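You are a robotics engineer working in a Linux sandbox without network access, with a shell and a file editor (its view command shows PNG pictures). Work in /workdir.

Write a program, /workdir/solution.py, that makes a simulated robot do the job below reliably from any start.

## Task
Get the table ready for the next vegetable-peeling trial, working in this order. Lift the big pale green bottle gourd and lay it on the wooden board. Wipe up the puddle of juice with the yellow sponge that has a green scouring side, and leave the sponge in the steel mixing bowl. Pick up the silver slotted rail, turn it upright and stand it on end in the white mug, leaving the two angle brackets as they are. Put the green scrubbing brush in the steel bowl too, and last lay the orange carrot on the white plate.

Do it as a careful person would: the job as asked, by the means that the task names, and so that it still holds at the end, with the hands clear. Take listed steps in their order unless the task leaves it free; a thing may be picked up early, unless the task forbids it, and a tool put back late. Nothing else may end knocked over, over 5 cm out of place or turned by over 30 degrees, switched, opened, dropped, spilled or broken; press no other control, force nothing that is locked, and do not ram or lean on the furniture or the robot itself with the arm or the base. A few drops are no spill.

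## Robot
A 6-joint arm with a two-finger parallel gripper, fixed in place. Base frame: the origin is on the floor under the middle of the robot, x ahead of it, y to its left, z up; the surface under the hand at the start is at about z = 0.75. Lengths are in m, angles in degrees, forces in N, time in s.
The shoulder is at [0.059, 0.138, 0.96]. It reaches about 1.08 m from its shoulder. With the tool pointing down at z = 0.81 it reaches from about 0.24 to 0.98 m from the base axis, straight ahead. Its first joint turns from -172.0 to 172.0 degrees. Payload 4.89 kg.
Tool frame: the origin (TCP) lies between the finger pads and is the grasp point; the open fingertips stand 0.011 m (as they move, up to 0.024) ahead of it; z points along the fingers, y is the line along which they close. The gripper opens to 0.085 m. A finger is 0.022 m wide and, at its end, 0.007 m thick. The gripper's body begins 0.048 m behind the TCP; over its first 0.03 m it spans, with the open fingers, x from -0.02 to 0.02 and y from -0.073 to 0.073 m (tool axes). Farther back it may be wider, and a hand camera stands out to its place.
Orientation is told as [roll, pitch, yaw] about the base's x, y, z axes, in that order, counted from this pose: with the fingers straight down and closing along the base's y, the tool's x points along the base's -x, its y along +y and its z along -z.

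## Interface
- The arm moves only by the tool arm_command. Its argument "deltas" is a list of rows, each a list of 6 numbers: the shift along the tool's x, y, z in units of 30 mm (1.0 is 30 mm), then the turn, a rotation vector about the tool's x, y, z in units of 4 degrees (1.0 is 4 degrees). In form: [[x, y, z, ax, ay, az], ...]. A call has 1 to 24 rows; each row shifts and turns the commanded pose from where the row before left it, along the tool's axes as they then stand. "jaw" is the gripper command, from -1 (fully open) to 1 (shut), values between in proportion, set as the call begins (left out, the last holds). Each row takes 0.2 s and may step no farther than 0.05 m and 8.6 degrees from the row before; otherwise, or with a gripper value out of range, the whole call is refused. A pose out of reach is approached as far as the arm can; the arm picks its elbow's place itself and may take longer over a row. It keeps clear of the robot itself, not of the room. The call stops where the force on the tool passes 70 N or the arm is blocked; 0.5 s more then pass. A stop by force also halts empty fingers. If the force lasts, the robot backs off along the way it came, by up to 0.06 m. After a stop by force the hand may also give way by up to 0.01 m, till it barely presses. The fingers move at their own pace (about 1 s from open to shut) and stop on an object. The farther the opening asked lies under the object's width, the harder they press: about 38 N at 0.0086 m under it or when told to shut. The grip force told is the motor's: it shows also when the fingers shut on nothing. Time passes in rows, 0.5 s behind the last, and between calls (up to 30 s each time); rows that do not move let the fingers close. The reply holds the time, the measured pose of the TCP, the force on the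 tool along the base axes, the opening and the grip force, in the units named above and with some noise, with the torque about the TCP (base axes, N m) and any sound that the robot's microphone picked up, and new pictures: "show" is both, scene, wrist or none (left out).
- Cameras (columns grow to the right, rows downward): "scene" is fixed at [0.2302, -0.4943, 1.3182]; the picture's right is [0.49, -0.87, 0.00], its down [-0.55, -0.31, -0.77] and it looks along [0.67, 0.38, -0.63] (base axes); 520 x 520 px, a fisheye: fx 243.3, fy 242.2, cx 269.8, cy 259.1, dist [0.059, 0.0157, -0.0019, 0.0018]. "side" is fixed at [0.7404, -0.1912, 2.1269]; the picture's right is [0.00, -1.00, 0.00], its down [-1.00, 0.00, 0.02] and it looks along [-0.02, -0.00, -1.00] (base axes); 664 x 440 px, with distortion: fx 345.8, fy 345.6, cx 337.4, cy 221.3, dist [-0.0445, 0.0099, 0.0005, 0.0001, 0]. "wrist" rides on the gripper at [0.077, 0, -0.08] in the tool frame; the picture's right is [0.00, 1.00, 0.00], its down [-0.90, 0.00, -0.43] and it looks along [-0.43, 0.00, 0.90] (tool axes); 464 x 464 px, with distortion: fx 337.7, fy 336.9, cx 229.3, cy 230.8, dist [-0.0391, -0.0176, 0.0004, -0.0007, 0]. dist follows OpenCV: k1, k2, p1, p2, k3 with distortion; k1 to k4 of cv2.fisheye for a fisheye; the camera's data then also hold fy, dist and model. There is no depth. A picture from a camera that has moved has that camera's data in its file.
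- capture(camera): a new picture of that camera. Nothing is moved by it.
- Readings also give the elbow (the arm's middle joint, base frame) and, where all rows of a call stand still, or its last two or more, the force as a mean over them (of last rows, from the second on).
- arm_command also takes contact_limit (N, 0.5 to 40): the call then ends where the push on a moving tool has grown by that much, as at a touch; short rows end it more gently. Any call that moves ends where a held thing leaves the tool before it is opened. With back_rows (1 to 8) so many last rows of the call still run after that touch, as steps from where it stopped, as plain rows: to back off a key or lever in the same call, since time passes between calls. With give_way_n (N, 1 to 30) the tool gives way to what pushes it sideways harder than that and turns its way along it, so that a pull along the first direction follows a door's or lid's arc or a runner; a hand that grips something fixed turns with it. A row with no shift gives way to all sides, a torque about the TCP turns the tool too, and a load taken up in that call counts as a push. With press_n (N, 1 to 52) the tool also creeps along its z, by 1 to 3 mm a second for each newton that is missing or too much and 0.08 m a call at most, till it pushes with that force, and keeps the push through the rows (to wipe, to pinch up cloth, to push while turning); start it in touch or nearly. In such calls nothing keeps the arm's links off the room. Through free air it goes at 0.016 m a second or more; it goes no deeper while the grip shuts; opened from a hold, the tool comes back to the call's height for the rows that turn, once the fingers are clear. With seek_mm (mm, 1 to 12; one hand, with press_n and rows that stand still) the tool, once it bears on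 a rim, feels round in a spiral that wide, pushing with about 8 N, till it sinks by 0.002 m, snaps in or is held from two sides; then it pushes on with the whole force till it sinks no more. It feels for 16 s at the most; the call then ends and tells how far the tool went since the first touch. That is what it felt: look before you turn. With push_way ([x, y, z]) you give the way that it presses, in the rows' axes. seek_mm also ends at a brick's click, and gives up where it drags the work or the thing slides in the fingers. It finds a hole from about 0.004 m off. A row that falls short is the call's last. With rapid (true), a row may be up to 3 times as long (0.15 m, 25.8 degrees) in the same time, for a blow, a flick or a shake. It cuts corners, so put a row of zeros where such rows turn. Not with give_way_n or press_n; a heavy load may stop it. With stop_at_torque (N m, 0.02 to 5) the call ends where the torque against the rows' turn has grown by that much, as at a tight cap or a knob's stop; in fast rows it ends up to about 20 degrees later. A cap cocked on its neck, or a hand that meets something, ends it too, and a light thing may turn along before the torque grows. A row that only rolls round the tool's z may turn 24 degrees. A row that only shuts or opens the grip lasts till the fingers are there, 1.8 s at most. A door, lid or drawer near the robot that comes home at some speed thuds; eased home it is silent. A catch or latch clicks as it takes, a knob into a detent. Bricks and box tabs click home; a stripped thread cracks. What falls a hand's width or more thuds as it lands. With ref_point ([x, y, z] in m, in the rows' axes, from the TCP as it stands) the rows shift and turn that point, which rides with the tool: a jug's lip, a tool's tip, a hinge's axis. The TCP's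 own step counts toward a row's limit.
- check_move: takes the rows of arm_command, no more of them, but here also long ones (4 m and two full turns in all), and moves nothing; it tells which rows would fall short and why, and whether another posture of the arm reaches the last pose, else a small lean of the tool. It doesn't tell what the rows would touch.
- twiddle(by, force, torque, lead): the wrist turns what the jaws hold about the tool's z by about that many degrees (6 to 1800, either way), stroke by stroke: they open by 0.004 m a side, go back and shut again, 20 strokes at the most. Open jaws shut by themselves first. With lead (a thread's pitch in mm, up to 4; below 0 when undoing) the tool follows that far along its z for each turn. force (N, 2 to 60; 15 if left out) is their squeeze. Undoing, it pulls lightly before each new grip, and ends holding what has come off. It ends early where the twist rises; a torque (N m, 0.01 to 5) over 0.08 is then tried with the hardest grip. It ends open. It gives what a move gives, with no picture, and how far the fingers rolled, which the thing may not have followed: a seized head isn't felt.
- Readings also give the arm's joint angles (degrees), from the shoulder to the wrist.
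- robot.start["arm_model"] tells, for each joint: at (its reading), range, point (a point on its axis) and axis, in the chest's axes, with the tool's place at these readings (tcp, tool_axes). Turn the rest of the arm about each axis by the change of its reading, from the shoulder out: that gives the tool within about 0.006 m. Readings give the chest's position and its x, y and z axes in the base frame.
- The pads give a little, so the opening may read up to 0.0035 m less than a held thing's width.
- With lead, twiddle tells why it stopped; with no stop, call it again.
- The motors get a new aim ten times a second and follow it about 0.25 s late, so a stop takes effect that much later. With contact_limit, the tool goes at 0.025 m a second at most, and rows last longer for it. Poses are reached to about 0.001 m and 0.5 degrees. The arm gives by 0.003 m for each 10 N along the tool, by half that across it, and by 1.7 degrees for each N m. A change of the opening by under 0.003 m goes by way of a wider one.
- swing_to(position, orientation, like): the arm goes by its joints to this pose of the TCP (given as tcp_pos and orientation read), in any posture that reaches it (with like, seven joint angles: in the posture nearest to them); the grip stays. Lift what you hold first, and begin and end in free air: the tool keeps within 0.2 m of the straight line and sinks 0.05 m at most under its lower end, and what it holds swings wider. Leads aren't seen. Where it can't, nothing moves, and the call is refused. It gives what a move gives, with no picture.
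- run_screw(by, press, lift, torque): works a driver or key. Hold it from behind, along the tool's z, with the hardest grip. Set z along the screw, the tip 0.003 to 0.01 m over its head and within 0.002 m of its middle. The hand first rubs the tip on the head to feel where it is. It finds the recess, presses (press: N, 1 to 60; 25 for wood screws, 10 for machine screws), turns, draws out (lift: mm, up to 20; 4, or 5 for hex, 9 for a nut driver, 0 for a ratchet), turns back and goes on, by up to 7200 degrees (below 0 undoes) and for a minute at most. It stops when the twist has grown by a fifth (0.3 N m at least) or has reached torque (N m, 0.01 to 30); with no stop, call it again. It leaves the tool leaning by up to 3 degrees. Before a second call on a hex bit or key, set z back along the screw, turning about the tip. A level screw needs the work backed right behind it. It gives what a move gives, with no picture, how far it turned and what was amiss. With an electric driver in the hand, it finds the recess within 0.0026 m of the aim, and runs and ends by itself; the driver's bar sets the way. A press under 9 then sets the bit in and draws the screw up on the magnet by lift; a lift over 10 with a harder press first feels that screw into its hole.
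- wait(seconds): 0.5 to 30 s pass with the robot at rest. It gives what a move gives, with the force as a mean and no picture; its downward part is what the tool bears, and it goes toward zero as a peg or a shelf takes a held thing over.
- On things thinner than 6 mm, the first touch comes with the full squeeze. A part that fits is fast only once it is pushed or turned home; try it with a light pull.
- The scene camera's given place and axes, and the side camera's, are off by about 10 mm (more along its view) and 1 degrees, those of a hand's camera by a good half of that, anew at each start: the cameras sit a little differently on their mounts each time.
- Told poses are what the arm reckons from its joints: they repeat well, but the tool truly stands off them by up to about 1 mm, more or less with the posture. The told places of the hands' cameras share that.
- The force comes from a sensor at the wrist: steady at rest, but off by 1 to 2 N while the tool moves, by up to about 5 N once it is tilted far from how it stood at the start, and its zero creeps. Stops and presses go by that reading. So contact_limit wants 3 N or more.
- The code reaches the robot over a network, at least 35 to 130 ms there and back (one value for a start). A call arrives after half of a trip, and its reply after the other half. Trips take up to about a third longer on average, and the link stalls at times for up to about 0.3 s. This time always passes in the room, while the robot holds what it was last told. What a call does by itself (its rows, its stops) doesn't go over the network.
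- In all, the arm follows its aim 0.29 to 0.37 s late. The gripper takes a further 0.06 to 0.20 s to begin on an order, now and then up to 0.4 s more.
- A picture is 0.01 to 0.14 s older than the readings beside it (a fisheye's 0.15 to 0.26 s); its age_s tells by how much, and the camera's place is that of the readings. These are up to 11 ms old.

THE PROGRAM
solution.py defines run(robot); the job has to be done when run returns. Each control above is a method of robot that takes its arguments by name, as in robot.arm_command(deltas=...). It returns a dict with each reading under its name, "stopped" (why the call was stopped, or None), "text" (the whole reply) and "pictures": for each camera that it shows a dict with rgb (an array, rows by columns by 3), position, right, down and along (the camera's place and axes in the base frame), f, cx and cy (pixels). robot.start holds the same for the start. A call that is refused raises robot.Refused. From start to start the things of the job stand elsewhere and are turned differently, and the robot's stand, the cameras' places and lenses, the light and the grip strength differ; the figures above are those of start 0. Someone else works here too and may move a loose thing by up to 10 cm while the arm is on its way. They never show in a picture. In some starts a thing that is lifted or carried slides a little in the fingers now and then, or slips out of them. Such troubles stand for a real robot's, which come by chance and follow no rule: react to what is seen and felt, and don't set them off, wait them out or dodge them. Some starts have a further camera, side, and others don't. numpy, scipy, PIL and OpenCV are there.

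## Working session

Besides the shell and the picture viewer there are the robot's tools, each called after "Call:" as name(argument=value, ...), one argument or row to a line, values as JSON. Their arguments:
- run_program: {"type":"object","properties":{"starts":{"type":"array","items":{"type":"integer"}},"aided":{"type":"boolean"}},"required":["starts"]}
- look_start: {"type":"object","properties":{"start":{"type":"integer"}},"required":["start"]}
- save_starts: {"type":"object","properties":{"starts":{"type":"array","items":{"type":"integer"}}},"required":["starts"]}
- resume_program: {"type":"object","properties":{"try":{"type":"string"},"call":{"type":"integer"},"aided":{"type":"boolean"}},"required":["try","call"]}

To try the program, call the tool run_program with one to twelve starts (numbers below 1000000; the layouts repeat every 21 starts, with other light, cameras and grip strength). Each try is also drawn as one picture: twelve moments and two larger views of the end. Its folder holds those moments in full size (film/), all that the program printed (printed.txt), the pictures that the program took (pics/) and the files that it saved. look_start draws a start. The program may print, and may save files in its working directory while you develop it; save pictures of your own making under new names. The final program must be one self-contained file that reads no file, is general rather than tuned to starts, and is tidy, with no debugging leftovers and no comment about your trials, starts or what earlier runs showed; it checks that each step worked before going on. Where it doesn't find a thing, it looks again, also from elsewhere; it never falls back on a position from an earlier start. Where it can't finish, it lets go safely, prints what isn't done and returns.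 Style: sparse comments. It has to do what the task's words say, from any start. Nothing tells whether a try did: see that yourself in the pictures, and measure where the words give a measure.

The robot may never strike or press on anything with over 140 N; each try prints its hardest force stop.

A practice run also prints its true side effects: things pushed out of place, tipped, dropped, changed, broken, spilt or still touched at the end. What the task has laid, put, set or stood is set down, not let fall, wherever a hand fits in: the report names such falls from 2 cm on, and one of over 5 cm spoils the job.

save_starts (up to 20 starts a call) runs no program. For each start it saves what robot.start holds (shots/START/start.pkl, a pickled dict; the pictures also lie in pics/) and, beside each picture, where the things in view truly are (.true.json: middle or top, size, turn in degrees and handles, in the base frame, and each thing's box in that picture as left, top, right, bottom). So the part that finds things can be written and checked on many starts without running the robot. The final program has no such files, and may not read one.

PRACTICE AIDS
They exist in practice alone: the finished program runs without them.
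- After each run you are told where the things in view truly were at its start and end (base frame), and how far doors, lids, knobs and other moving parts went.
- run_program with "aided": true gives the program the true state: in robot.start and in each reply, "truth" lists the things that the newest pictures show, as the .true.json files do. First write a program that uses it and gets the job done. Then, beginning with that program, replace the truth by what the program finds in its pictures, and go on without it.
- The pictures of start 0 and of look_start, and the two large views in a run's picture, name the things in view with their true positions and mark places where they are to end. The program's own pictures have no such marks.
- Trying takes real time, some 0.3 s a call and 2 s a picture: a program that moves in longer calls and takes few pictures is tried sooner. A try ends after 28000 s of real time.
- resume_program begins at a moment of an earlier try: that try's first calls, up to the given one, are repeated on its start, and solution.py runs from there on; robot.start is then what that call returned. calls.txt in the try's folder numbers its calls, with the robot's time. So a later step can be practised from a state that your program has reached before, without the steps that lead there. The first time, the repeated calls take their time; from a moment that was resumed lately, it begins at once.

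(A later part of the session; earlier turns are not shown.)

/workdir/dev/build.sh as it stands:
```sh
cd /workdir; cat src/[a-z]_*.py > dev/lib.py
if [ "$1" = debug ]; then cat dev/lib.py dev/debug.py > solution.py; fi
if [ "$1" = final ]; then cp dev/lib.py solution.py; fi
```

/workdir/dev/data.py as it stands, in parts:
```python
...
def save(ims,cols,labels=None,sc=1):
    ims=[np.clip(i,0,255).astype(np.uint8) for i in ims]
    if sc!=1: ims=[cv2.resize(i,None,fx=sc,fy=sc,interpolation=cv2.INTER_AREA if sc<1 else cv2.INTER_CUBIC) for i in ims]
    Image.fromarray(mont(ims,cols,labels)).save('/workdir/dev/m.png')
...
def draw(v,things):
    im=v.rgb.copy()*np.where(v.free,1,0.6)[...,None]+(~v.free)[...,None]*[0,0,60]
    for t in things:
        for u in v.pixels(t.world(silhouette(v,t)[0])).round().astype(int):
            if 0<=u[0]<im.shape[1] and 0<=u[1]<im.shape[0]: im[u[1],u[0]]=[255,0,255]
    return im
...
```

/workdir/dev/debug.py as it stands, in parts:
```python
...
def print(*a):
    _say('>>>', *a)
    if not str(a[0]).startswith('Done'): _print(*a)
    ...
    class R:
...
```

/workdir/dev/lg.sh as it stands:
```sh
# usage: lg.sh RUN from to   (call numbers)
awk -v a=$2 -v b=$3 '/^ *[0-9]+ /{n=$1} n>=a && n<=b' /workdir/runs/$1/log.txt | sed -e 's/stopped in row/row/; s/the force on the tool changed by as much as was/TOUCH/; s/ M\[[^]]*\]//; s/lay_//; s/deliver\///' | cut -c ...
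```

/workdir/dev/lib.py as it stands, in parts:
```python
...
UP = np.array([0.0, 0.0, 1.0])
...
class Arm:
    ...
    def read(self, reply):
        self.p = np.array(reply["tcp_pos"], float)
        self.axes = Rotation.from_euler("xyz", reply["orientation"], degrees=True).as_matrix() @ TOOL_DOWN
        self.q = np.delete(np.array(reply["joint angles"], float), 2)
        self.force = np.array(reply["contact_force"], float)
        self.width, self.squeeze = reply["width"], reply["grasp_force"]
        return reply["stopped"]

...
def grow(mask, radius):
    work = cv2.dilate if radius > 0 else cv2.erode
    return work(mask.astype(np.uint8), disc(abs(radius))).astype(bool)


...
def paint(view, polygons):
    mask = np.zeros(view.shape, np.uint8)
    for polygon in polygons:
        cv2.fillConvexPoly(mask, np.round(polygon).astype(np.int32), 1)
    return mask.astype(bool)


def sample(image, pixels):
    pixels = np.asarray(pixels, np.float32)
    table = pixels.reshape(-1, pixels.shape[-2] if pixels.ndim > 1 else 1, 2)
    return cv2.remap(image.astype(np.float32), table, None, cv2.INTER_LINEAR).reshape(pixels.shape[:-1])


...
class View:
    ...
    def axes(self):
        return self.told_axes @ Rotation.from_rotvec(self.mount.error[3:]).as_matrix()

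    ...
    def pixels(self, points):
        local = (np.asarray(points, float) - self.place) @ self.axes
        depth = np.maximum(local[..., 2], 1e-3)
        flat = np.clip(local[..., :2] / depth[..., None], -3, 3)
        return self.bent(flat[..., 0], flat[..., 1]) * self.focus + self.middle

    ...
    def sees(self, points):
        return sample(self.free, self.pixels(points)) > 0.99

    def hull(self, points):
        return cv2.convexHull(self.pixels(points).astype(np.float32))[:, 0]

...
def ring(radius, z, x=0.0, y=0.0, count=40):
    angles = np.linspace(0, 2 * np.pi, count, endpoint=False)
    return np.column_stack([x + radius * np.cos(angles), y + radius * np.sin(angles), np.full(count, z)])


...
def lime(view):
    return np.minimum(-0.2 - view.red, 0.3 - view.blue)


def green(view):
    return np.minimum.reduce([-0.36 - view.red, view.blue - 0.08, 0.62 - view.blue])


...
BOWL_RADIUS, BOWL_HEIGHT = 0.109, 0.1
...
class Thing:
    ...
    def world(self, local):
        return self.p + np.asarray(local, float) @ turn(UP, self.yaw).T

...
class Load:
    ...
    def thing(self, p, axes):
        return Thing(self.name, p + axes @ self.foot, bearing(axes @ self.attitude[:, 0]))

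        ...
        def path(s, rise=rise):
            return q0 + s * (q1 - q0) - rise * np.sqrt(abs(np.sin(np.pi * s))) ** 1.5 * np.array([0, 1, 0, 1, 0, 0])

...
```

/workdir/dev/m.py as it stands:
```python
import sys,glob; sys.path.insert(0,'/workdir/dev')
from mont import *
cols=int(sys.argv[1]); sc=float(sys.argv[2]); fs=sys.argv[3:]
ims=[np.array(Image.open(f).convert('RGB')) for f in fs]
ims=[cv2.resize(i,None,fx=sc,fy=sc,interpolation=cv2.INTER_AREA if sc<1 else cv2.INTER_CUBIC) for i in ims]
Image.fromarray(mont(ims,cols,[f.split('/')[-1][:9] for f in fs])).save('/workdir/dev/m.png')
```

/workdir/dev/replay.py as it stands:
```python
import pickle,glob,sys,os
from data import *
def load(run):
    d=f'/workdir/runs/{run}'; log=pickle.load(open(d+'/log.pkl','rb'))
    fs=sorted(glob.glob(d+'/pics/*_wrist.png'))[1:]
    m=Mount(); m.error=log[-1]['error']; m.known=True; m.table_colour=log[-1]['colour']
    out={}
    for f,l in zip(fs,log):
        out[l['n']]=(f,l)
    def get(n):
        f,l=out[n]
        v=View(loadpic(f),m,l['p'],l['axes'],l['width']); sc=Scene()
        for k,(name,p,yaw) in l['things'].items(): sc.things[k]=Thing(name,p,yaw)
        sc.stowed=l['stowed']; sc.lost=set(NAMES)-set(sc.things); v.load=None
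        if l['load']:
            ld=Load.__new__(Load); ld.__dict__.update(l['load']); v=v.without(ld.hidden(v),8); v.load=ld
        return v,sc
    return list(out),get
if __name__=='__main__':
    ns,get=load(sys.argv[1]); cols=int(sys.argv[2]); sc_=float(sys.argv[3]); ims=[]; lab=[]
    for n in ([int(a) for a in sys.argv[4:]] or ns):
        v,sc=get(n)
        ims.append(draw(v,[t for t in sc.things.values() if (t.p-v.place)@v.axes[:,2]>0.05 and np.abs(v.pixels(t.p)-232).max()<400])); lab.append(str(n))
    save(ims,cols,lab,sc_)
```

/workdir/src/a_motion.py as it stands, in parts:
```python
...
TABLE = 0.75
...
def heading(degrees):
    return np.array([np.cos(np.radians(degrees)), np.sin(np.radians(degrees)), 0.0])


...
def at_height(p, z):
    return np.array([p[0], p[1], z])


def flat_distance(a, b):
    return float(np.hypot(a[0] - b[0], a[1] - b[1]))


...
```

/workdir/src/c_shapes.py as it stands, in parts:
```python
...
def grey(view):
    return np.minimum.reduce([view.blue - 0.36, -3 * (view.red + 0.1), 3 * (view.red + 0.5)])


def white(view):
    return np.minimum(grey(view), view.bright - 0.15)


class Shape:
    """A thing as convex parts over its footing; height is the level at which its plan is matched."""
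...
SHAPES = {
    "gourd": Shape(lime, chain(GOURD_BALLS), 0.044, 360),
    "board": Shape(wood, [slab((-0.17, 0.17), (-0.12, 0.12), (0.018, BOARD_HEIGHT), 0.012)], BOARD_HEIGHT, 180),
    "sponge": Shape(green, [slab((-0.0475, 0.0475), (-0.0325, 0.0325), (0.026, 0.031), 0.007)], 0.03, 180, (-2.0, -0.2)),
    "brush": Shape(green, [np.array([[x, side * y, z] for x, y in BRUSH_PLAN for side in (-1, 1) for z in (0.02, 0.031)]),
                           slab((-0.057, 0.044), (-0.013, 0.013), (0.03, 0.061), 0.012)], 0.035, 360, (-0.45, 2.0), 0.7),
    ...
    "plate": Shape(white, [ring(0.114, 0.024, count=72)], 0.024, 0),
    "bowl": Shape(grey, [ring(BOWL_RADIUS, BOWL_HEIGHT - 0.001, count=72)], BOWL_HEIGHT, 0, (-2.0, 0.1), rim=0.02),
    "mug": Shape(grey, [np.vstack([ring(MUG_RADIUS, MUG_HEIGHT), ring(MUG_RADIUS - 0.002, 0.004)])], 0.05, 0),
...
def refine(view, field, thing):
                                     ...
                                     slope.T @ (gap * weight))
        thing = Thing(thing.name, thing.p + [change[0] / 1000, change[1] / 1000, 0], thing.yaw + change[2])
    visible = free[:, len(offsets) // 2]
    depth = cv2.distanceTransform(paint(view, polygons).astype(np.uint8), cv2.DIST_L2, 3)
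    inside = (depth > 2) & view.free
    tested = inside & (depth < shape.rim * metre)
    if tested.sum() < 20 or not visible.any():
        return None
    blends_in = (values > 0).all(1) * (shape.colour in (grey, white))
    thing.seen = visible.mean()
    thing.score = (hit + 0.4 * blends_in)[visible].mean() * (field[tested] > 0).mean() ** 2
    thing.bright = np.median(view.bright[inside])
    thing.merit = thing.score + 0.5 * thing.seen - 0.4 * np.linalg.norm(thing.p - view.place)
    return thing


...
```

```bash
cd /workdir; cat > dev/inhand.py <<'EOF'
import re,sys,numpy as np
from scipy.spatial.transform import Rotation as R
D=np.diag([-1.,1,-1])
def parse(run):
    out=[]
    for l in open(f'/workdir/runs/{run}/log.txt'):
        m=re.match(r' *(\d+) t([\d.]+) (\S*) p\[(.*?)\] o\[(.*?)\] F\[(.*?)\] M\[(.*?)\] w([\d.]+) g([\d.]+)(.*)',l)
        if m: out.append(dict(n=int(m[1]),t=float(m[2]),f=m[3],p=np.fromstring(m[4],sep=' '),a=R.from_euler('xyz',np.fromstring(m[5],sep=' '),degrees=True).as_matrix()@D,w=float(m[8]),g=float(m[9]),T={}))
        m=re.match(r' *TRUTH (.*?) \[(.*?)\] yaw (\S+) tilt (\S+)',l)
        if m and out: out[-1]['T'][m[1]]=(np.fromstring(m[2],sep=' '),m[3],m[4])
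    return out
if __name__=='__main__':
  for run in sys.argv[1:]:
    last={}; line={}
    for e in parse(run):
        if e['g']>2.5:
            for k,(c,y,t) in e['T'].items():
                d=e['a'].T@(c-e['p'])
                if np.linalg.norm(d)<0.1 and k.split()[-1] in ('gourd','sponge','rail','brush','carrot'):
                    if k not in last or np.linalg.norm(last[k]-d)>0.0025:
                        line.setdefault(k,[]).append(f"{e['n']}@{e['t']:.0f}:({d[0]*1000:.0f},{d[1]*1000:.0f},{d[2]*1000:.0f})w{e['w']*1000:.0f}"); last[k]=d
    print(run, 'grip', max(e['g'] for e in parse(run)))
    for k,v in line.items(): print('   ',k.split()[-1],*v)
EOF
python3 dev/inhand.py 011_start{4,5,7,8,9,10,12,13,15,16,17,18}
```

```text
011_start4 grip 31.2
    gourd 23@44:(48,2,12)w79 27@54:(48,1,6)w80 32@60:(48,2,12)w80
    sponge 47@84:(0,-0,16)w47 53@95:(-1,-0,13)w46 54@96:(-0,0,15)w46 57@102:(2,0,13)w46 58@102:(-0,-0,16)w46 65@117:(1,-2,12)w46
    rail 77@137:(-57,1,41)w20
    brush 95@174:(-12,0,27)w26
    carrot 114@212:(-28,2,11)w28 116@217:(-24,1,10)w27
011_start5 grip 24.1
    gourd 25@48:(48,2,18)w79 29@59:(49,1,6)w79 30@60:(49,1,1)w79
    sponge 49@90:(0,-0,15)w47 54@100:(-2,-1,12)w48 55@101:(-0,-0,15)w47 58@106:(1,0,12)w48 59@107:(0,-1,15)w47
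    rail 79@140:(-54,0,40)w20
    brush 97@175:(-17,-0,26)w26
011_start7 grip 24.4
    gourd 23@45:(48,2,12)w79 24@47:(47,2,17)w79 25@51:(48,1,20)w79 28@57:(49,2,-0)w80
    sponge 49@92:(-0,-0,15)w47 55@106:(1,-1,12)w47 56@107:(-0,-0,15)w47 59@113:(-1,-1,12)w47 60@114:(-0,-0,15)w47 67@128:(0,-1,12)w47
    rail 79@148:(-55,1,40)w20 84@160:(-58,-0,42)w20
    brush 97@185:(-5,0,29)w26 99@192:(-5,1,33)w26 102@195:(-5,1,39)w26
    carrot 115@219:(-25,1,18)w27 119@228:(-20,2,19)w27
011_start8 grip 38.6
    gourd 23@45:(48,2,13)w79 27@56:(49,1,3)w79 28@58:(49,1,-1)w79
    sponge 44@84:(-1,-0,16)w47 49@96:(-2,0,13)w47 50@96:(-1,1,15)w47 53@102:(1,0,13)w47 54@103:(-1,1,16)w47 63@122:(1,0,11)w47
    rail 75@141:(-63,-1,29)w20 169@344:(-61,1,31)w20
011_start9 grip 41.4
    gourd 23@46:(46,1,16)w79 28@57:(48,2,7)w79 29@58:(48,2,3)w79
    sponge 46@84:(-0,-0,16)w47 50@93:(-1,0,13)w47 57@105:(-0,-0,16)w47 63@118:(1,-0,13)w47
    rail 75@138:(-57,-0,41)w20
    brush 93@175:(-12,0,28)w26 120@220:(-11,0,35)w26 124@225:(-11,1,38)w26 126@228:(-9,0,40)w26 141@253:(-16,0,40)w26 146@264:(-16,-0,42)w26 164@290:(-15,-0,44)w26 180@317:(-13,1,49)w26 185@327:(-10,-1,53)w26 193@337:(-7,1,58)w26 202@353:(-4,0,60)w26 205@360:(-1,1,63)w26
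011_start10 grip 37.4
    gourd 46@85:(47,1,10)w79 50@95:(48,1,4)w80
    sponge 66@123:(0,-0,16)w46 71@134:(-1,0,13)w46 72@135:(0,-0,15)w46 83@156:(2,1,13)w46
    rail 95@175:(-55,-0,39)w20
    brush 112@210:(0,-0,30)w26
011_start12 grip 26.2
    gourd 23@42:(49,1,17)w79 27@52:(50,2,6)w79 28@53:(49,2,0)w79
    sponge 47@80:(-0,-0,16)w47 53@93:(-1,-0,12)w47 54@94:(-0,0,15)w47 57@99:(1,0,12)w47 58@100:(-1,-1,16)w47 65@114:(0,1,13)w47
    rail 77@132:(-55,-1,39)w20
    brush 96@169:(6,0,30)w26
    carrot 117@205:(27,-1,12)w28
011_start13 grip 45.4
    gourd 25@46:(47,1,15)w78 30@58:(49,2,3)w78 32@61:(49,1,-2)w78
    sponge 47@85:(0,-0,15)w45 82@153:(-2,-0,11)w47 83@154:(0,0,14)w46 86@160:(1,-0,12)w47 87@160:(1,-0,15)w46
    rail 107@199:(-54,0,40)w20 111@210:(-56,1,43)w20
    brush 124@236:(-18,-0,25)w26 126@242:(-17,0,27)w26 127@246:(-17,-0,31)w26 137@258:(-16,0,34)w26 153@286:(-16,0,37)w26 179@330:(-14,1,39)w26 195@354:(-16,-0,40)w26 197@358:(-19,-0,41)w26 210@379:(-18,-1,46)w26 212@385:(-15,-0,50)w26 216@389:(-13,1,54)w26 250@445:(-11,1,58)w26 254@452:(-9,0,60)w26
011_start15 grip 36.4
    gourd 23@44:(47,1,17)w79 27@54:(50,2,7)w79 31@59:(50,1,3)w78
    sponge 47@86:(1,-0,15)w46 52@96:(0,-0,12)w46 53@98:(1,-0,16)w46 56@103:(1,0,13)w46 58@106:(0,0,16)w46 64@119:(2,0,13)w46 98@186:(-3,1,78)w26
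    rail 76@137:(-53,-1,41)w20
    brush 93@172:(-1,0,30)w26
    carrot 111@208:(28,0,11)w28
011_start16 grip 39.3
    gourd 33@56:(50,2,15)w79 37@66:(51,1,6)w78 39@68:(51,2,3)w78
    sponge 57@98:(2,-1,15)w47 62@109:(0,-1,12)w47 63@110:(1,-0,15)w47 66@116:(3,-0,12)w47 67@116:(2,-0,15)w47 74@131:(3,0,12)w47
    rail 86@149:(-54,-1,41)w20
    brush 104@186:(-5,-0,31)w26
    carrot 122@224:(28,-1,-5)w29
011_start17 grip 45.3
    gourd 24@46:(47,1,17)w78 28@58:(50,2,3)w78
    sponge 48@90:(-1,0,16)w47 52@98:(0,-1,13)w47 53@101:(-2,-0,12)w47 54@102:(-1,0,15)w47 57@107:(1,-0,12)w47 58@108:(-1,0,15)w47
    rail 78@148:(-54,0,40)w20 80@155:(-58,1,44)w20
    brush 96@188:(-18,-0,25)w26
    carrot 115@226:(27,-1,10)w28 117@233:(21,-1,10)w27 118@237:(17,-1,8)w26
011_start18 grip 28.3
    gourd 23@46:(47,1,13)w79 27@59:(48,1,2)w79 29@62:(48,1,-4)w79
    sponge 47@89:(-1,0,15)w46 53@102:(-2,-1,12)w47 54@103:(-0,-1,15)w46 78@146:(1,-0,12)w46
    rail 91@170:(-55,-1,40)w20 92@172:(-54,0,42)w20 93@175:(-53,-1,46)w20
    brush 110@208:(-6,-0,30)w26
    carrot 128@246:(27,-0,12)w28
```

```bash
cd /workdir; for s in 9 10 13 8; do echo == $s; grep -A40 "Done: $([ $s = 8 ] && echo sponge || echo rail)" runs/011_start$s/log.txt | grep -B1 "MISSED\|sought" | cut -c1-110 | head -14; done; for s in 4 7 12 15 16 17 18 10; do echo == $s; grep "MISSED" runs/011_start$s/log.txt | sort | uniq -c;  done; grep -h unmoved runs/011*/log.txt | sort | awk '{print $2,$3,$5,$7,$9,$11}' | sort -k1,1 -k3,3n | awk '{c[$1]++; if (c[$1]<4) print}'
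```

```text
== 9
 87 snap
      sought brush [0.5295 0.0382 0.7500] yaw 235.3 score 1.00 seen 1.00 br -0.19 shift 0.6
--
 97 snap
      MISSED bowl
--
 99 snap
      MISSED bowl
--
101 snap
      MISSED bowl
--
103 snap
      MISSED bowl
== 10
106 snap
      sought brush [0.3419 -0.2464 0.7500] yaw -2.2 score 0.90 seen 1.00 br -0.15 shift 1.1
--
115 snap
      MISSED bowl
--
117 snap
      MISSED bowl
--
119 snap
      MISSED bowl
--
121 snap
      MISSED bowl
== 13
118 snap
      sought brush [0.3918 0.0577 0.7500] yaw 0.3 score 1.00 seen 1.00 br -0.17 shift 1.4
--
128 snap
      MISSED bowl
--
130 snap
      MISSED bowl
--
132 snap
      MISSED bowl
--
134 snap
      MISSED bowl
== 8
 69 snap
      sought rail in brackets [0.7173 -0.2780 0.7500] yaw 0.0 score 0.74 seen 1.00 br 0.27 shift 2.7
--
 78 snap
      MISSED mug
--
 80 snap
      sought mug [0.6183 -0.4286 0.7500] yaw 0.0 score 0.96 seen 1.00 br -0.36 shift 0.5
--
 82 snap
      MISSED mug
--
 84 snap
      sought mug [0.6185 -0.4288 0.7500] yaw 0.0 score 0.96 seen 1.00 br -0.36 shift 0.3
== 4
== 7
== 12
== 15
== 16
      2       MISSED brush
      1       MISSED mug
== 17
== 18
== 10
     66       MISSED bowl
     10       MISSED mug
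brush True 0.81 1.00 0.9 -0.1
brush True 0.82 1.00 0.3 0.0
brush True 0.83 1.00 0.1 -0.0
carrot True 0.88 1.00 0.5 0.0
carrot True 0.90 1.00 1.1 0.1
carrot True 0.99 1.00 0.4 -0.0
gourd True 1.00 0.37 1.1 0.1
gourd True 1.00 0.38 1.1 0.1
gourd True 1.00 0.39 2.3 0.1
rail True 0.60 0.84 1.4 0.0
rail True 0.63 0.81 1.6 0.1
rail True 0.64 0.81 1.1 0.1
sponge True 0.98 1.00 0.2 0.1
sponge True 0.99 1.00 0.1 -0.0
sponge True 0.99 1.00 0.2 -0.0
```

```bash
cd /workdir/dev; cat > mr.py <<'EOF'
# mr.py cols scale RUN:n ...
from replay import *
cols=int(sys.argv[1]); s=float(sys.argv[2]); ims=[]; lab=[]; cache={}
for a in sys.argv[3:]:
    run,n=a.split(':')
    if run not in cache: cache[run]=load(run)
    v,sc=cache[run][1](int(n))
    ims.append(draw(v,[t for t in sc.things.values() if (t.p-v.place)@v.axes[:,2]>0.05 and np.abs(v.pixels(t.p)-232).max()<400])); lab.append(a[4:].replace('start','s'))
save(ims,cols,lab,s)
EOF
python3 mr.py 3 0.9 011_start9:97 011_start9:99 011_start10:115 011_start13:128 011_start8:78 011_start8:80
```

```text
(no output)
```

View /workdir/dev/m.png

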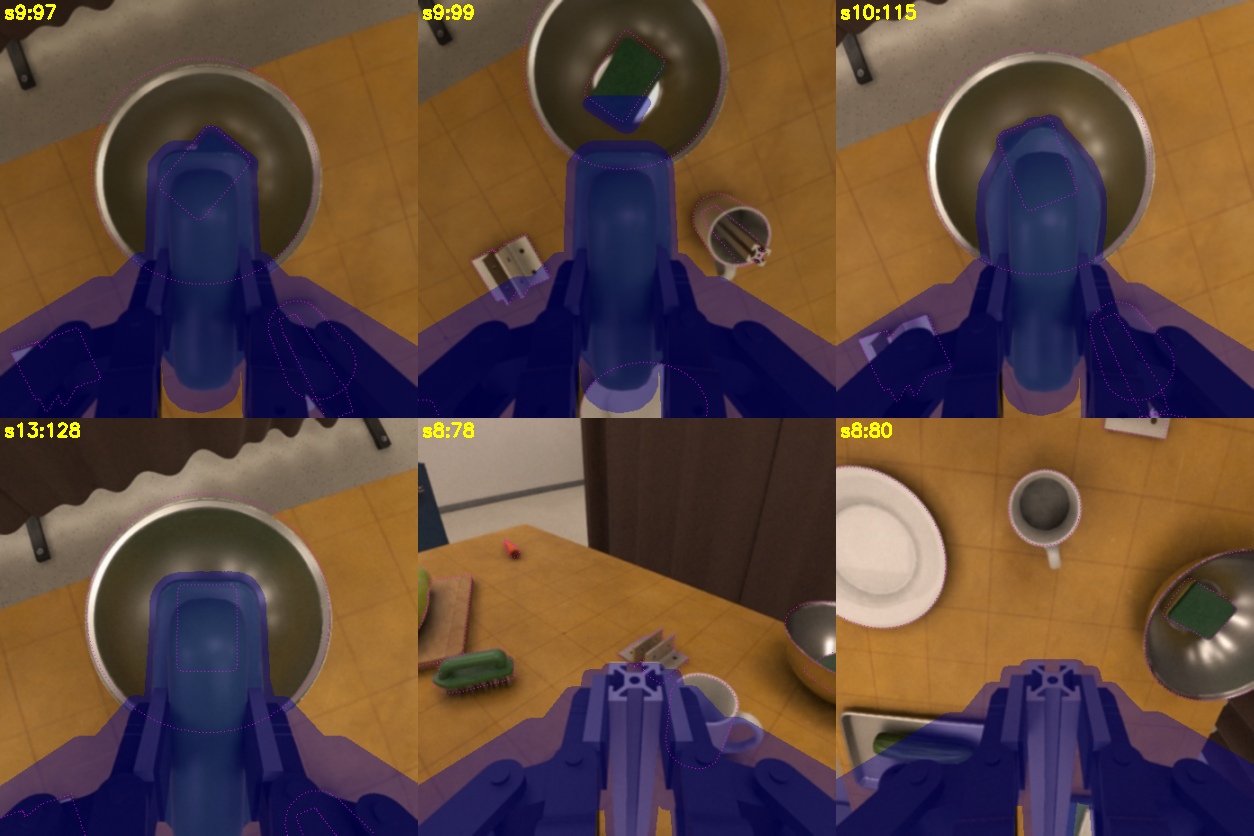

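```bash
cd /workdir/dev; nproc; free -g | head -2; cat > bank.py <<'EOF'
# all logged snaps with the true state
from replay import *
import re
from multiprocessing import Pool
KEY={'bottle gourd':'gourd','board':'board','sponge':'sponge','steel mixing bowl':'bowl','slotted rail':'rail','mug':'mug','vegetable brush':'brush','carrot':'carrot','dinner plate':'plate'}
def truths(run):
    T={}; out={}; n=None
    for l in open(f'/workdir/runs/{run}/log.txt'):
        m=re.match(r' *(\d+) (snap|t)',l)
        if m:
            if n is not None: out[n]=dict(T)
            n=int(m[1]) if m[2]=='snap' else None
        m=re.match(r' *TRUTH (.*?) \[(.*?)\] yaw (\S+) tilt (\S+)',l)
        if m and m[1] in KEY: T[KEY[m[1]]]=(np.fromstring(m[2],sep=' '),None if m[3]=='None' else float(m[3]))
    if n is not None: out[n]=dict(T)
    first={}
    for n in sorted(out):
        for k,v in out[n].items(): first.setdefault(k,v)
    return {n:{**first,**t} for n,t in out.items()}
def runs(pat='01[0-9]_start*'):
    return sorted(os.path.basename(d) for d in glob.glob('/workdir/runs/'+pat) if os.path.exists(d+'/log.pkl'))
def pmap(f,xs):
    cv2.setNumThreads(1)
    with Pool(os.cpu_count()) as p: return p.map(f,xs,1)
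EOF
cat > t14.py <<'EOF'
from bank import *
def one(run):
    ns,get=load(run); T=truths(run); I=[];O=[];L=[]
    for n in ns[:45]:
        v,sc=get(n); b=Thing('bowl',at_height(T[n]['bowl'][0],TABLE),0)
        r=b.world(ring(BOWL_RADIUS,BOWL_HEIGHT))
        if v.sees(r).mean()<0.6: continue
        m=lambda R:paint(v,[v.hull(b.world(ring(R,BOWL_HEIGHT)))])
        c=np.dstack([v.red,v.blue,v.bright]); f=v.free&~grow(green(v)>0,3)&~grow(lime(v)>0,3)
        I.append(c[m(.101)&~m(.08)&f]); L.append(c[m(.107)&~m(.104)&f]); O.append(c[m(.125)&~m(.113)&f&(v.blue<0.3)])
    q=lambda a:' '.join('/'.join(f'{x:.2f}' for x in np.percentile(np.vstack(a)[:,k],[5,50,95])) for k in range(3))
    return f'{run[4:]:8s} in {q(I)} | lip {q(L)} | out {q(O)}'
if __name__=='__main__': print('\n'.join(pmap(one,runs())))
EOF
time python3 t14.py
```

```text
2
               total        used        free      shared  buff/cache   available
Mem:               3           0           3           0           0           3
start1   in -0.31/-0.26/-0.23 0.54/0.61/0.65 -0.49/-0.28/0.15 | lip -0.36/-0.28/-0.23 0.61/0.67/0.78 -0.12/0.48/0.78 | out -0.03/0.00/0.03 -0.17/-0.00/0.09 -0.13/-0.03/0.11
start11  in -0.33/-0.27/-0.16 0.16/0.60/0.67 -0.65/-0.28/0.36 | lip -0.31/-0.26/-0.20 0.44/0.63/0.70 -0.64/0.19/0.66 | out -0.03/0.00/0.03 -0.16/-0.01/0.10 -0.41/-0.03/0.14
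start14  in -0.31/-0.25/-0.18 0.36/0.62/0.66 -0.65/-0.35/-0.03 | lip -0.32/-0.24/-0.18 0.58/0.63/0.78 -0.59/-0.07/0.52 | out -0.02/0.01/0.04 -0.13/-0.03/0.07 -0.36/-0.08/0.09
start2   in -0.29/-0.25/-0.22 0.52/0.60/0.64 -0.60/-0.35/-0.15 | lip -0.37/-0.27/-0.19 0.58/0.66/0.80 -0.57/0.52/0.66 | out -0.02/0.01/0.05 -0.21/-0.01/0.07 -0.39/-0.05/0.08
start3   in -0.31/-0.26/-0.17 0.34/0.64/0.73 -0.72/-0.37/0.15 | lip -0.36/-0.25/-0.08 0.56/0.66/0.79 -0.88/-0.05/0.82 | out -0.02/0.01/0.04 -0.20/-0.02/0.10 -0.39/-0.04/0.11
start6   in -0.30/-0.26/-0.21 0.44/0.59/0.65 -0.65/-0.34/-0.08 | lip -0.33/-0.26/-0.19 0.57/0.62/0.68 -0.61/0.11/0.68 | out -0.02/0.01/0.03 -0.18/-0.03/0.08 -0.49/-0.04/0.10
start10  in -0.28/-0.25/-0.18 0.28/0.60/0.65 -0.78/-0.50/-0.01 | lip -0.33/-0.28/-0.16 0.54/0.64/0.69 -0.67/0.49/0.83 | out -0.02/0.01/0.04 -0.23/-0.01/0.06 -0.35/-0.06/0.07
start12  in -0.30/-0.26/-0.22 0.41/0.57/0.63 -0.61/-0.42/-0.20 | lip -0.30/-0.26/-0.18 0.52/0.61/0.64 -0.53/0.17/0.71 | out -0.02/0.00/0.03 -0.15/-0.01/0.07 -0.32/-0.04/0.07
start13  in -0.32/-0.23/-0.07 0.06/0.38/0.63 -0.76/-0.58/0.01 | lip -0.35/-0.25/-0.17 0.56/0.62/0.73 -0.72/0.12/0.83 | out -0.02/0.01/0.04 -0.23/-0.04/0.06 -0.37/-0.05/0.11
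start15  in -0.30/-0.26/-0.21 0.46/0.60/0.67 -0.61/-0.38/-0.19 | lip -0.33/-0.27/-0.20 0.57/0.65/0.76 -0.37/0.40/0.75 | out -0.02/0.01/0.04 -0.13/-0.02/0.08 -0.19/-0.05/0.07
start16  in -0.30/-0.26/-0.23 0.50/0.60/0.65 -0.67/-0.36/-0.11 | lip -0.36/-0.28/-0.17 0.54/0.65/0.71 -0.66/0.42/0.83 | out -0.02/0.00/0.03 -0.23/0.01/0.09 -0.38/-0.05/0.05
start17  in -0.32/-0.26/-0.11 0.07/0.55/0.64 -0.68/-0.44/0.05 | lip -0.37/-0.26/-0.23 0.60/0.63/0.76 -0.32/0.24/0.90 | out -0.02/0.00/0.03 -0.13/-0.02/0.07 -0.17/-0.02/0.12
start18  in -0.30/-0.26/-0.22 0.50/0.60/0.65 -0.60/-0.29/0.12 | lip -0.37/-0.27/-0.18 0.55/0.65/0.76 -0.55/0.47/0.73 | out -0.02/0.00/0.04 -0.16/-0.02/0.08 -0.29/-0.04/0.08
start4   in -0.29/-0.25/-0.17 0.28/0.57/0.66 -0.70/-0.46/-0.06 | lip -0.34/-0.25/-0.19 0.54/0.63/0.72 -0.75/0.11/0.82 | out -0.02/0.00/0.03 -0.14/0.00/0.08 -0.32/-0.03/0.09
start5   in -0.29/-0.25/-0.14 0.17/0.61/0.66 -0.84/-0.54/-0.13 | lip -0.32/-0.27/-0.12 0.49/0.64/0.71 -0.73/0.21/0.82 | out -0.02/0.01/0.04 -0.23/-0.03/0.08 -0.56/-0.13/0.09
start7   in -0.29/-0.23/-0.17 0.41/0.60/0.67 -0.67/-0.43/-0.07 | lip -0.34/-0.24/-0.15 0.57/0.65/0.79 -0.52/0.06/0.55 | out -0.02/0.01/0.05 -0.17/-0.02/0.08 -0.44/-0.02/0.08
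start8   in -0.31/-0.26/-0.15 0.19/0.60/0.64 -0.68/-0.46/-0.05 | lip -0.36/-0.24/-0.11 0.03/0.62/0.69 -0.94/-0.18/0.84 | out -0.02/0.01/0.04 -0.24/-0.08/0.07 -0.68/-0.10/0.09
start9   in -0.30/-0.25/-0.16 0.21/0.55/0.66 -0.77/-0.54/-0.04 | lip -0.31/-0.25/-0.15 0.53/0.61/0.70 -0.83/0.01/0.73 | out -0.02/0.01/0.04 -0.26/-0.02/0.06 -0.41/-0.04/0.09
real	0m13.416s
user	0m24.211s
sys	0m0.779s
```

```bash
cd /workdir; cp solution.py dev/keep_solution.py; sed -n 92,100p runs/011_start5/calls.txt; cat dev/lib.py dev/debug.py > solution.py; cat >> solution.py <<'EOF'
def run(robot):
    arm = Arm(robot)
    for k in range(8):
        r = robot.arm_command(deltas=[[*(arm.axes.T @ UP * 0.008 / 0.03), 0, 0, 0]], show="both")
        arm.read(r)
EOF
```

```text
92 166.5 s arm_command
93 168.2 s arm_command
94 168.3 s capture
95 171.4 s arm_command
96 173.3 s arm_command
97 175.4 s arm_command
98 177.2 s arm_command
99 178.9 s arm_command
100 180.3 s arm_command
```

Call:
resume_program(
  try="011_start5",
  call=97,
  aided=true,
)

```text
start 5: the program ran to its end; ended at 183 s after 8 calls; force stops 0; side effects: brush on the floor; picture: runs/012_start5/film.png
truly, at the start (base frame, m): bottle gourd middle [0.818, 0.152, 0.794], turned -29.0 degrees; board top [0.45, 0.3, 0.772], turned -90.0 degrees; sponge middle [0.595, -0.037, 0.766]; steel mixing bowl middle [0.86, -0.31, 0.8], turned -90.0 degrees; slotted rail middle [0.719, -0.128, 0.76], turned -90.0 degrees; mug middle [0.721, -0.495, 0.797], turned -97.0 degrees; vegetable brush middle [0.282, -0.115, 0.782], turned -57.0 degrees; carrot middle [0.729, 0.681, 0.766], turned -110.0 degrees; dinner plate middle [0.385, -0.38, 0.762], turned 81.0 degrees; wooden board middle [0.45, 0.3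, 0.761], turned -90.0 degrees
truly, at the end (base frame, m): bottle gourd middle [0.451, 0.3, 0.816], turned -90.0 degrees; board top [0.45, 0.3, 0.772], turned -90.0 degrees; sponge middle [0.862, -0.309, 0.774]; steel mixing bowl middle [0.86, -0.31, 0.8], turned -90.0 degrees; slotted rail middle [0.728, -0.476, 0.832], turned -45.0 degrees; mug middle [0.721, -0.495, 0.797], turned -97.0 degrees; vegetable brush middle [0.265, 0.173, 0.024], turned 23.0 degrees; carrot middle [0.729, 0.681, 0.766], turned -110.0 degrees; dinner plate middle [0.385, -0.38, 0.762], turned 81.0 degrees
truly, parts that move: gauge power key slides from 0 (shut) to 2 (open) mm: -0 at the start, -0 to -0 on the way, -0 at the end
```

```bash
cd /workdir; cp dev/keep_solution.py solution.py; cut -c1-220 runs/012_start5/log.txt; ls runs/012_start5/pics
```

```text
  0 t175.4  p[0.2793 -0.1082 0.8588] o[-0 24 -57] F[0.4 -0.2 -1.6] M[0.04 0.06 -0.03] w0.0256 g23.8  
      TRUTH bottle gourd [0.451 0.300 0.816] yaw -90.0 tilt 4
      TRUTH board [0.450 0.300 0.772] yaw -90.0 tilt None
      TRUTH sponge [0.862 -0.309 0.774] yaw None tilt None
      TRUTH steel mixing bowl [0.860 -0.310 0.800] yaw -90.0 tilt 0
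      TRUTH slotted rail [0.728 -0.476 0.832] yaw -45.0 tilt 90
      TRUTH mug [0.721 -0.495 0.797] yaw -97.0 tilt 0
      TRUTH vegetable brush [0.282 -0.113 0.828] yaw -57.0 tilt 1
      TRUTH carrot [0.729 0.681 0.766] yaw -110.0 tilt 0
      TRUTH dinner plate [0.385 -0.380 0.762] yaw 81.0 tilt 0
  1 t176.2  p[0.2792 -0.1080 0.8666] o[-0 24 -57] F[0.0 -0.1 -1.7] M[0.03 0.04 -0.05] w0.0256 g24.2  
      TRUTH vegetable brush [0.282 -0.112 0.836] yaw -57.0 tilt 1
  2 t177.1  p[0.2791 -0.1081 0.8750] o[-0 24 -57] F[0.1 -0.5 -1.8] M[0.09 0.05 -0.04] w0.0256 g23.9  
      TRUTH vegetable brush [0.282 -0.112 0.844] yaw -57.0 tilt 1
  3 t178.0  p[0.2788 -0.1075 0.8827] o[-0 24 -57] F[0.0 0.0 -2.2] M[0.04 0.05 -0.04] w0.0256 g24.1  
      TRUTH vegetable brush [0.281 -0.112 0.852] yaw -57.0 tilt 1
  4 t178.9  p[0.2796 -0.1083 0.8908] o[-0 24 -57] F[0.3 0.0 -0.1] M[0.00 0.06 -0.03] w0.0264 g0.0  
      TRUTH vegetable brush [0.253 -0.083 0.804] yaw -60.0 tilt 31
  5 t180.1  p[0.2795 -0.1079 0.8982] o[-0 24 -57] F[-0.1 0.1 0.0] M[-0.03 0.00 -0.03] w0.0 g19.7 stopped in row 1: the held thing left the tool; the commanded pose is now the measured one 
      TRUTH vegetable brush [0.264 0.128 0.046] yaw -1.0 tilt 83
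  6 t180.9  p[0.2794 -0.1079 0.9065] o[-0 24 -57] F[0.0 0.0 0.0] M[-0.01 0.02 -0.04] w0.0 g19.5  
      TRUTH vegetable brush [0.265 0.173 0.024] yaw 23.0 tilt 92
  7 t181.8  p[0.2794 -0.1078 0.9138] o[-0 24 -57] F[0.4 -0.5 -0.1] M[0.06 0.07 -0.04] w0.0 g18.7  
  8 t182.7  p[0.2790 -0.1077 0.9223] o[-0 24 -57] F[0.4 -0.3 0.0] M[0.02 0.06 -0.03] w0.0 g18.8  
124_scene.json
124_scene.png
124_wrist.json
124_wrist.png
125_scene.json
125_scene.png
125_wrist.json
125_wrist.png
126_scene.json
126_scene.png
126_wrist.json
126_wrist.png
127_scene.json
127_scene.png
127_wrist.json
127_wrist.png
128_scene.json
128_scene.png
128_wrist.json
128_wrist.png
129_scene.json
129_scene.png
129_wrist.json
129_wrist.png
130_scene.json
130_scene.png
130_wrist.json
130_wrist.png
131_scene.json
131_scene.png
131_wrist.json
131_wrist.png
```

```bash
cd /workdir; P=runs/012_start5/pics; python3 dev/m.py 3 0.8 $P/126_wrist.png $P/127_wrist.png $P/128_wrist.png $P/126_scene.png $P/127_scene.png $P/128_scene.png
```

```text
(no output)
```

View /workdir/dev/m.png

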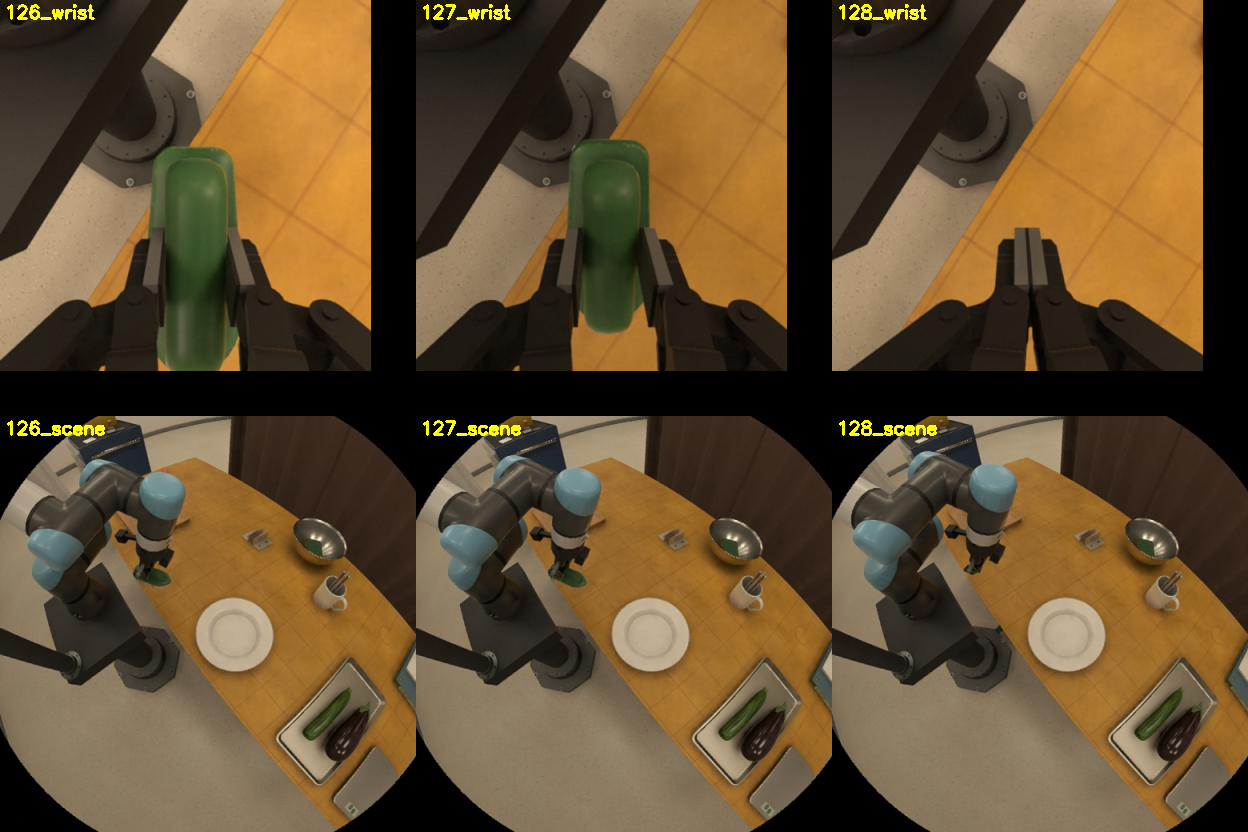

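```bash
cd /workdir; grep -h "juice left" runs/011*/log.txt | awk '{printf "%s/%s ", $3,$5}'; echo; grep -h "sought\|note" runs/011*/log.txt | awk '$NF>15 && $(NF-1)=="shift"' | cut -c1-110 | head -30; cd dev; cat > t15.py <<'EOF'
# lost-mode detection over logged snaps: t15.py name [pattern] [max snaps]
from bank import *
name=sys.argv[1]; pat=sys.argv[2] if len(sys.argv)>2 else '01[01]_start*'; most=int(sys.argv[3]) if len(sys.argv)>3 else 34
def one(run):
    ns,get=load(run); T=truths(run); out=[]
    shape=SHAPES[name]; least,shape.least=shape.least,0.3
    for n in ns[:most]:
        v,sc=get(n)
        c=at_height(T[n][name][0],TABLE)
        if name=='mug': c=c-0.018*heading(T[n][name][1])
        b=Thing(name,c,0); vis=v.sees(b.world(shape.parts[0])).mean()
        sc.lost.add(name)
        fits=sc.fits(v,name)
        good=[f for f in fits if flat_distance(f.p,c)<0.015]
        g=max(good,key=lambda f:f.score) if good else None
        out.append((run,n,vis,g and (g.score,g.seen,g.bright,flat_distance(g.p,c)),[(f.score,f.seen,f.bright,f.p[:2].round(2)) for f in fits if flat_distance(f.p,c)>=0.015]))
    shape.least=least
    return out
if __name__=='__main__':
    R=sum(pmap(one,runs(pat)),[]); pickle.dump(R,open(f'det_{name}.pkl','wb'))
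    V=[r for r in R if r[2]>0.7]
    print(len(R),'views',len(V),'visible; scores',np.percentile([r[3][0] if r[3] else 0 for r in V],[2,5,10,25,50]).round(2),'err mm',np.percentile([r[3][3]*1000 for r in V if r[3]],[50,95,100]).round(1))
    print('worst:',*[f"{r[0]}:{r[1]}({r[2]:.2f},{r[3][0] if r[3] else 0:.2f})" for r in sorted(V,key=lambda r:r[3][0] if r[3] else 0)[:12]])
    F=sorted([(f,r) for r in R for f in r[4] if f[1]>0.35],key=lambda x:-x[0][0])
    print('false:',*[f"{r[0]}:{r[1]}(s{f[0]:.2f} v{f[1]:.2f} b{f[2]:.2f})" for f,r in F[:10]])
EOF
cd ..; python3 - <<'EOF'
p='src/c_shapes.py'; s=open(p).read()
s=s.replace('''def white(view):''','''def steel(view):
    """Grey, or the brown of the table as it is mirrored in steel."""
    return np.minimum(-4 * (view.red + 0.08), np.maximum(grey(view), np.minimum(view.blue + 0.1, -0.3 - view.bright)))


def white(view):''')
s=s.replace('"bowl": Shape(grey,','"bowl": Shape(steel,')
s=s.replace("(shape.colour in (grey, white))","(shape.colour in (grey, steel, white))")
open(p,'w').write(s)
EOF
sh dev/build.sh; cd dev; time python3 t15.py bowl
```

```text
0/1032 0/1008 0/1012 0/1063 0/1031 0/1009 57/943 0/943 0/1075 0/1019 0/1048 0/1008 0/1027 
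      note carrot [0.9288 0.4572 0.7500] yaw 164.0 score 1.00 seen 1.00 br -0.29 shift 15.1
      note carrot [0.7426 0.5959 0.7500] yaw 88.3 score 0.95 seen 1.00 br -0.20 shift 70.0
      sought carrot [0.7442 0.5259 0.7500] yaw 271.6 score 1.00 seen 0.93 br -0.36 shift 71.2
      sought carrot [0.3619 -0.2374 0.7590] yaw 29.6 score 1.00 seen 1.00 br -0.30 shift 26.3
      sought carrot [0.4908 -0.4172 0.7590] yaw 219.3 score 1.00 seen 1.00 br -0.26 shift 16.3
550 views 107 visible; scores [0.71 0.75 0.77 0.82 0.88] err mm [ 1.6  8.3 13.6]
worst: 011_start16:72(0.71,0.51) 011_start16:113(1.00,0.71) 011_start16:78(0.79,0.71) 010_start3:88(1.00,0.72) 011_start10:81(0.71,0.74) 011_start16:107(0.78,0.75) 011_start17:100(0.76,0.75) 011_start9:61(0.71,0.76) 011_start9:67(0.82,0.77) 011_start13:128(0.76,0.77) 010_start14:117(0.74,0.77) 010_start14:99(0.75,0.77)
false: 011_start12:2(s0.79 v0.47 b-1.38) 011_start5:82(s0.75 v0.85 b-0.35) 011_start10:98(s0.65 v0.84 b-0.34) 010_start1:4(s0.62 v0.68 b-0.15) 011_start18:14(s0.61 v1.00 b-0.18) 011_start12:8(s0.60 v0.49 b-1.35) 011_start9:14(s0.60 v1.00 b-0.14) 011_start7:4(s0.59 v1.00 b-0.13) 010_start3:4(s0.59 v0.93 b-0.09) 010_start14:14(s0.58 v1.00 b-0.16)
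real	0m15.201s
user	0m28.780s
sys	0m0.630s
```

```bash
cd /workdir; python3 - <<'EOF'
p='src/c_shapes.py'; s=open(p).read()
s=s.replace('''    thing.seen = visible.mean()
    thing.score = (hit + 0.4 * blends_in)[visible].mean() * (field[tested] > 0).mean() ** 2''','''    shaded = np.ptp(sample(view.bright, lines), axis=1) > 0.2
    thing.seen = visible.mean()
    thing.score = (hit + blends_in * (0.25 + 0.65 * shaded))[visible].mean() * (field[tested] > 0).mean() ** 2''')
open(p,'w').write(s)
EOF
sh dev/build.sh; cd dev; python3 t15.py bowl; python3 t15.py plate; python3 t15.py mug
```

```text
550 views 107 visible; scores [0.8  0.82 0.87 0.92 0.97] err mm [ 1.6  7.8 13.6]
worst: 010_start3:88(1.00,0.77) 011_start9:85(1.00,0.78) 011_start4:87(1.00,0.80) 011_start18:102(1.00,0.80) 011_start16:72(0.71,0.81) 011_start9:61(0.71,0.82) 011_start10:104(1.00,0.83) 011_start12:10(1.00,0.83) 011_start16:78(0.79,0.85) 011_start16:95(1.00,0.86) 011_start16:107(0.78,0.87) 011_start9:67(0.82,0.88)
false: 011_start5:82(s0.77 v0.85 b-0.35) 011_start18:14(s0.76 v1.00 b-0.18) 011_start12:2(s0.76 v0.47 b-1.38) 011_start9:14(s0.75 v1.00 b-0.14) 010_start14:14(s0.74 v1.00 b-0.16) 010_start3:4(s0.73 v0.93 b-0.09) 011_start7:4(s0.73 v1.00 b-0.13) 011_start17:14(s0.73 v1.00 b-0.15) 011_start13:14(s0.72 v1.00 b-0.15) 010_start1:4(s0.72 v0.68 b-0.15)
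550 views 69 visible; scores [0.83 0.95 0.97 0.98 1.  ] err mm [1.3 2.6 6.7]
worst: 011_start12:12(0.85,0.38) 011_start16:134(1.00,0.77) 010_start2:126(1.00,0.93) 011_start4:126(1.00,0.94) 011_start17:127(1.00,0.96) 010_start3:123(1.00,0.96) 010_start6:144(1.00,0.96) 011_start16:80(1.00,0.97) 011_start15:122(1.00,0.97) 011_start7:125(1.00,0.97) 010_start14:12(0.76,0.97) 011_start18:140(1.00,0.97)
false: 011_start9:85(s0.81 v0.58 b0.28) 011_start16:95(s0.81 v0.50 b0.39) 010_start14:86(s0.78 v0.62 b0.28) 011_start10:104(s0.75 v0.50 b0.39) 011_start7:89(s0.75 v0.58 b0.27) 011_start13:116(s0.74 v0.63 b0.28) 010_start1:80(s0.63 v1.00 b0.31) 010_start11:82(s0.63 v0.84 b0.32) 011_start9:85(s0.62 v1.00 b0.27) 011_start12:87(s0.62 v1.00 b0.34)
550 views 91 visible; scores [0.   0.   0.   0.76 0.93] err mm [1.3 3.1 3.6]
worst: 010_start14:69(0.72,0.00) 010_start14:86(1.00,0.00) 010_start14:88(1.00,0.00) 010_start3:88(1.00,0.00) 011_start12:87(1.00,0.00) 011_start12:99(0.79,0.00) 011_start12:122(0.74,0.00) 011_start13:116(1.00,0.00) 011_start13:130(1.00,0.00) 011_start15:85(1.00,0.00) 011_start15:102(0.78,0.00) 011_start16:113(0.71,0.00)
false: 010_start1:4(s0.85 v0.51 b0.04) 010_start2:16(s0.77 v0.56 b0.52) 011_start9:4(s0.76 v0.60 b0.38) 011_start7:94(s0.76 v0.39 b-0.51) 011_start5:107(s0.73 v0.38 b0.03) 010_start2:12(s0.72 v0.72 b-0.01) 011_start5:103(s0.70 v0.65 b0.47) 011_start5:4(s0.68 v0.55 b0.36) 011_start5:103(s0.68 v0.66 b0.47) 011_start5:71(s0.68 v0.74 b-0.02)
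```

```bash
cd /workdir/dev; cat > mf.py <<'EOF'
# mf.py name cols scale RUN:n ...  draws lost-mode fits
from replay import *
name=sys.argv[1]; cols=int(sys.argv[2]); s=float(sys.argv[3]); ims=[]; lab=[]; cache={}
SHAPES[name].least=0.5
for a in sys.argv[4:]:
    run,n=a.split(':')
    if run not in cache: cache[run]=load(run)
    v,sc=cache[run][1](int(n)); sc.lost.add(name)
    f=sc.fits(v,name)
    ims.append(draw(v,f)); lab.append(a[4:].replace('start','s')+' '+' '.join(f'{x.score:.2f}' for x in f))
save(ims,cols,lab,s)
EOF
python3 mf.py bowl 3 0.7 011_start5:82 011_start18:14 010_start3:4; cp m.png m1.png; python3 mf.py mug 3 0.7 010_start1:4 010_start2:16 011_start9:4; cp m.png m2.png;  python3 mf.py plate 3 0.7 011_start9:85 011_start16:95 011_start12:12; python3 -c "
import cv2,numpy as np
cv2.imwrite('m.png',np.vstack([cv2.imread(f) for f in ('m1.png','m2.png','m.png')]))"
```

```text
(no output)
```

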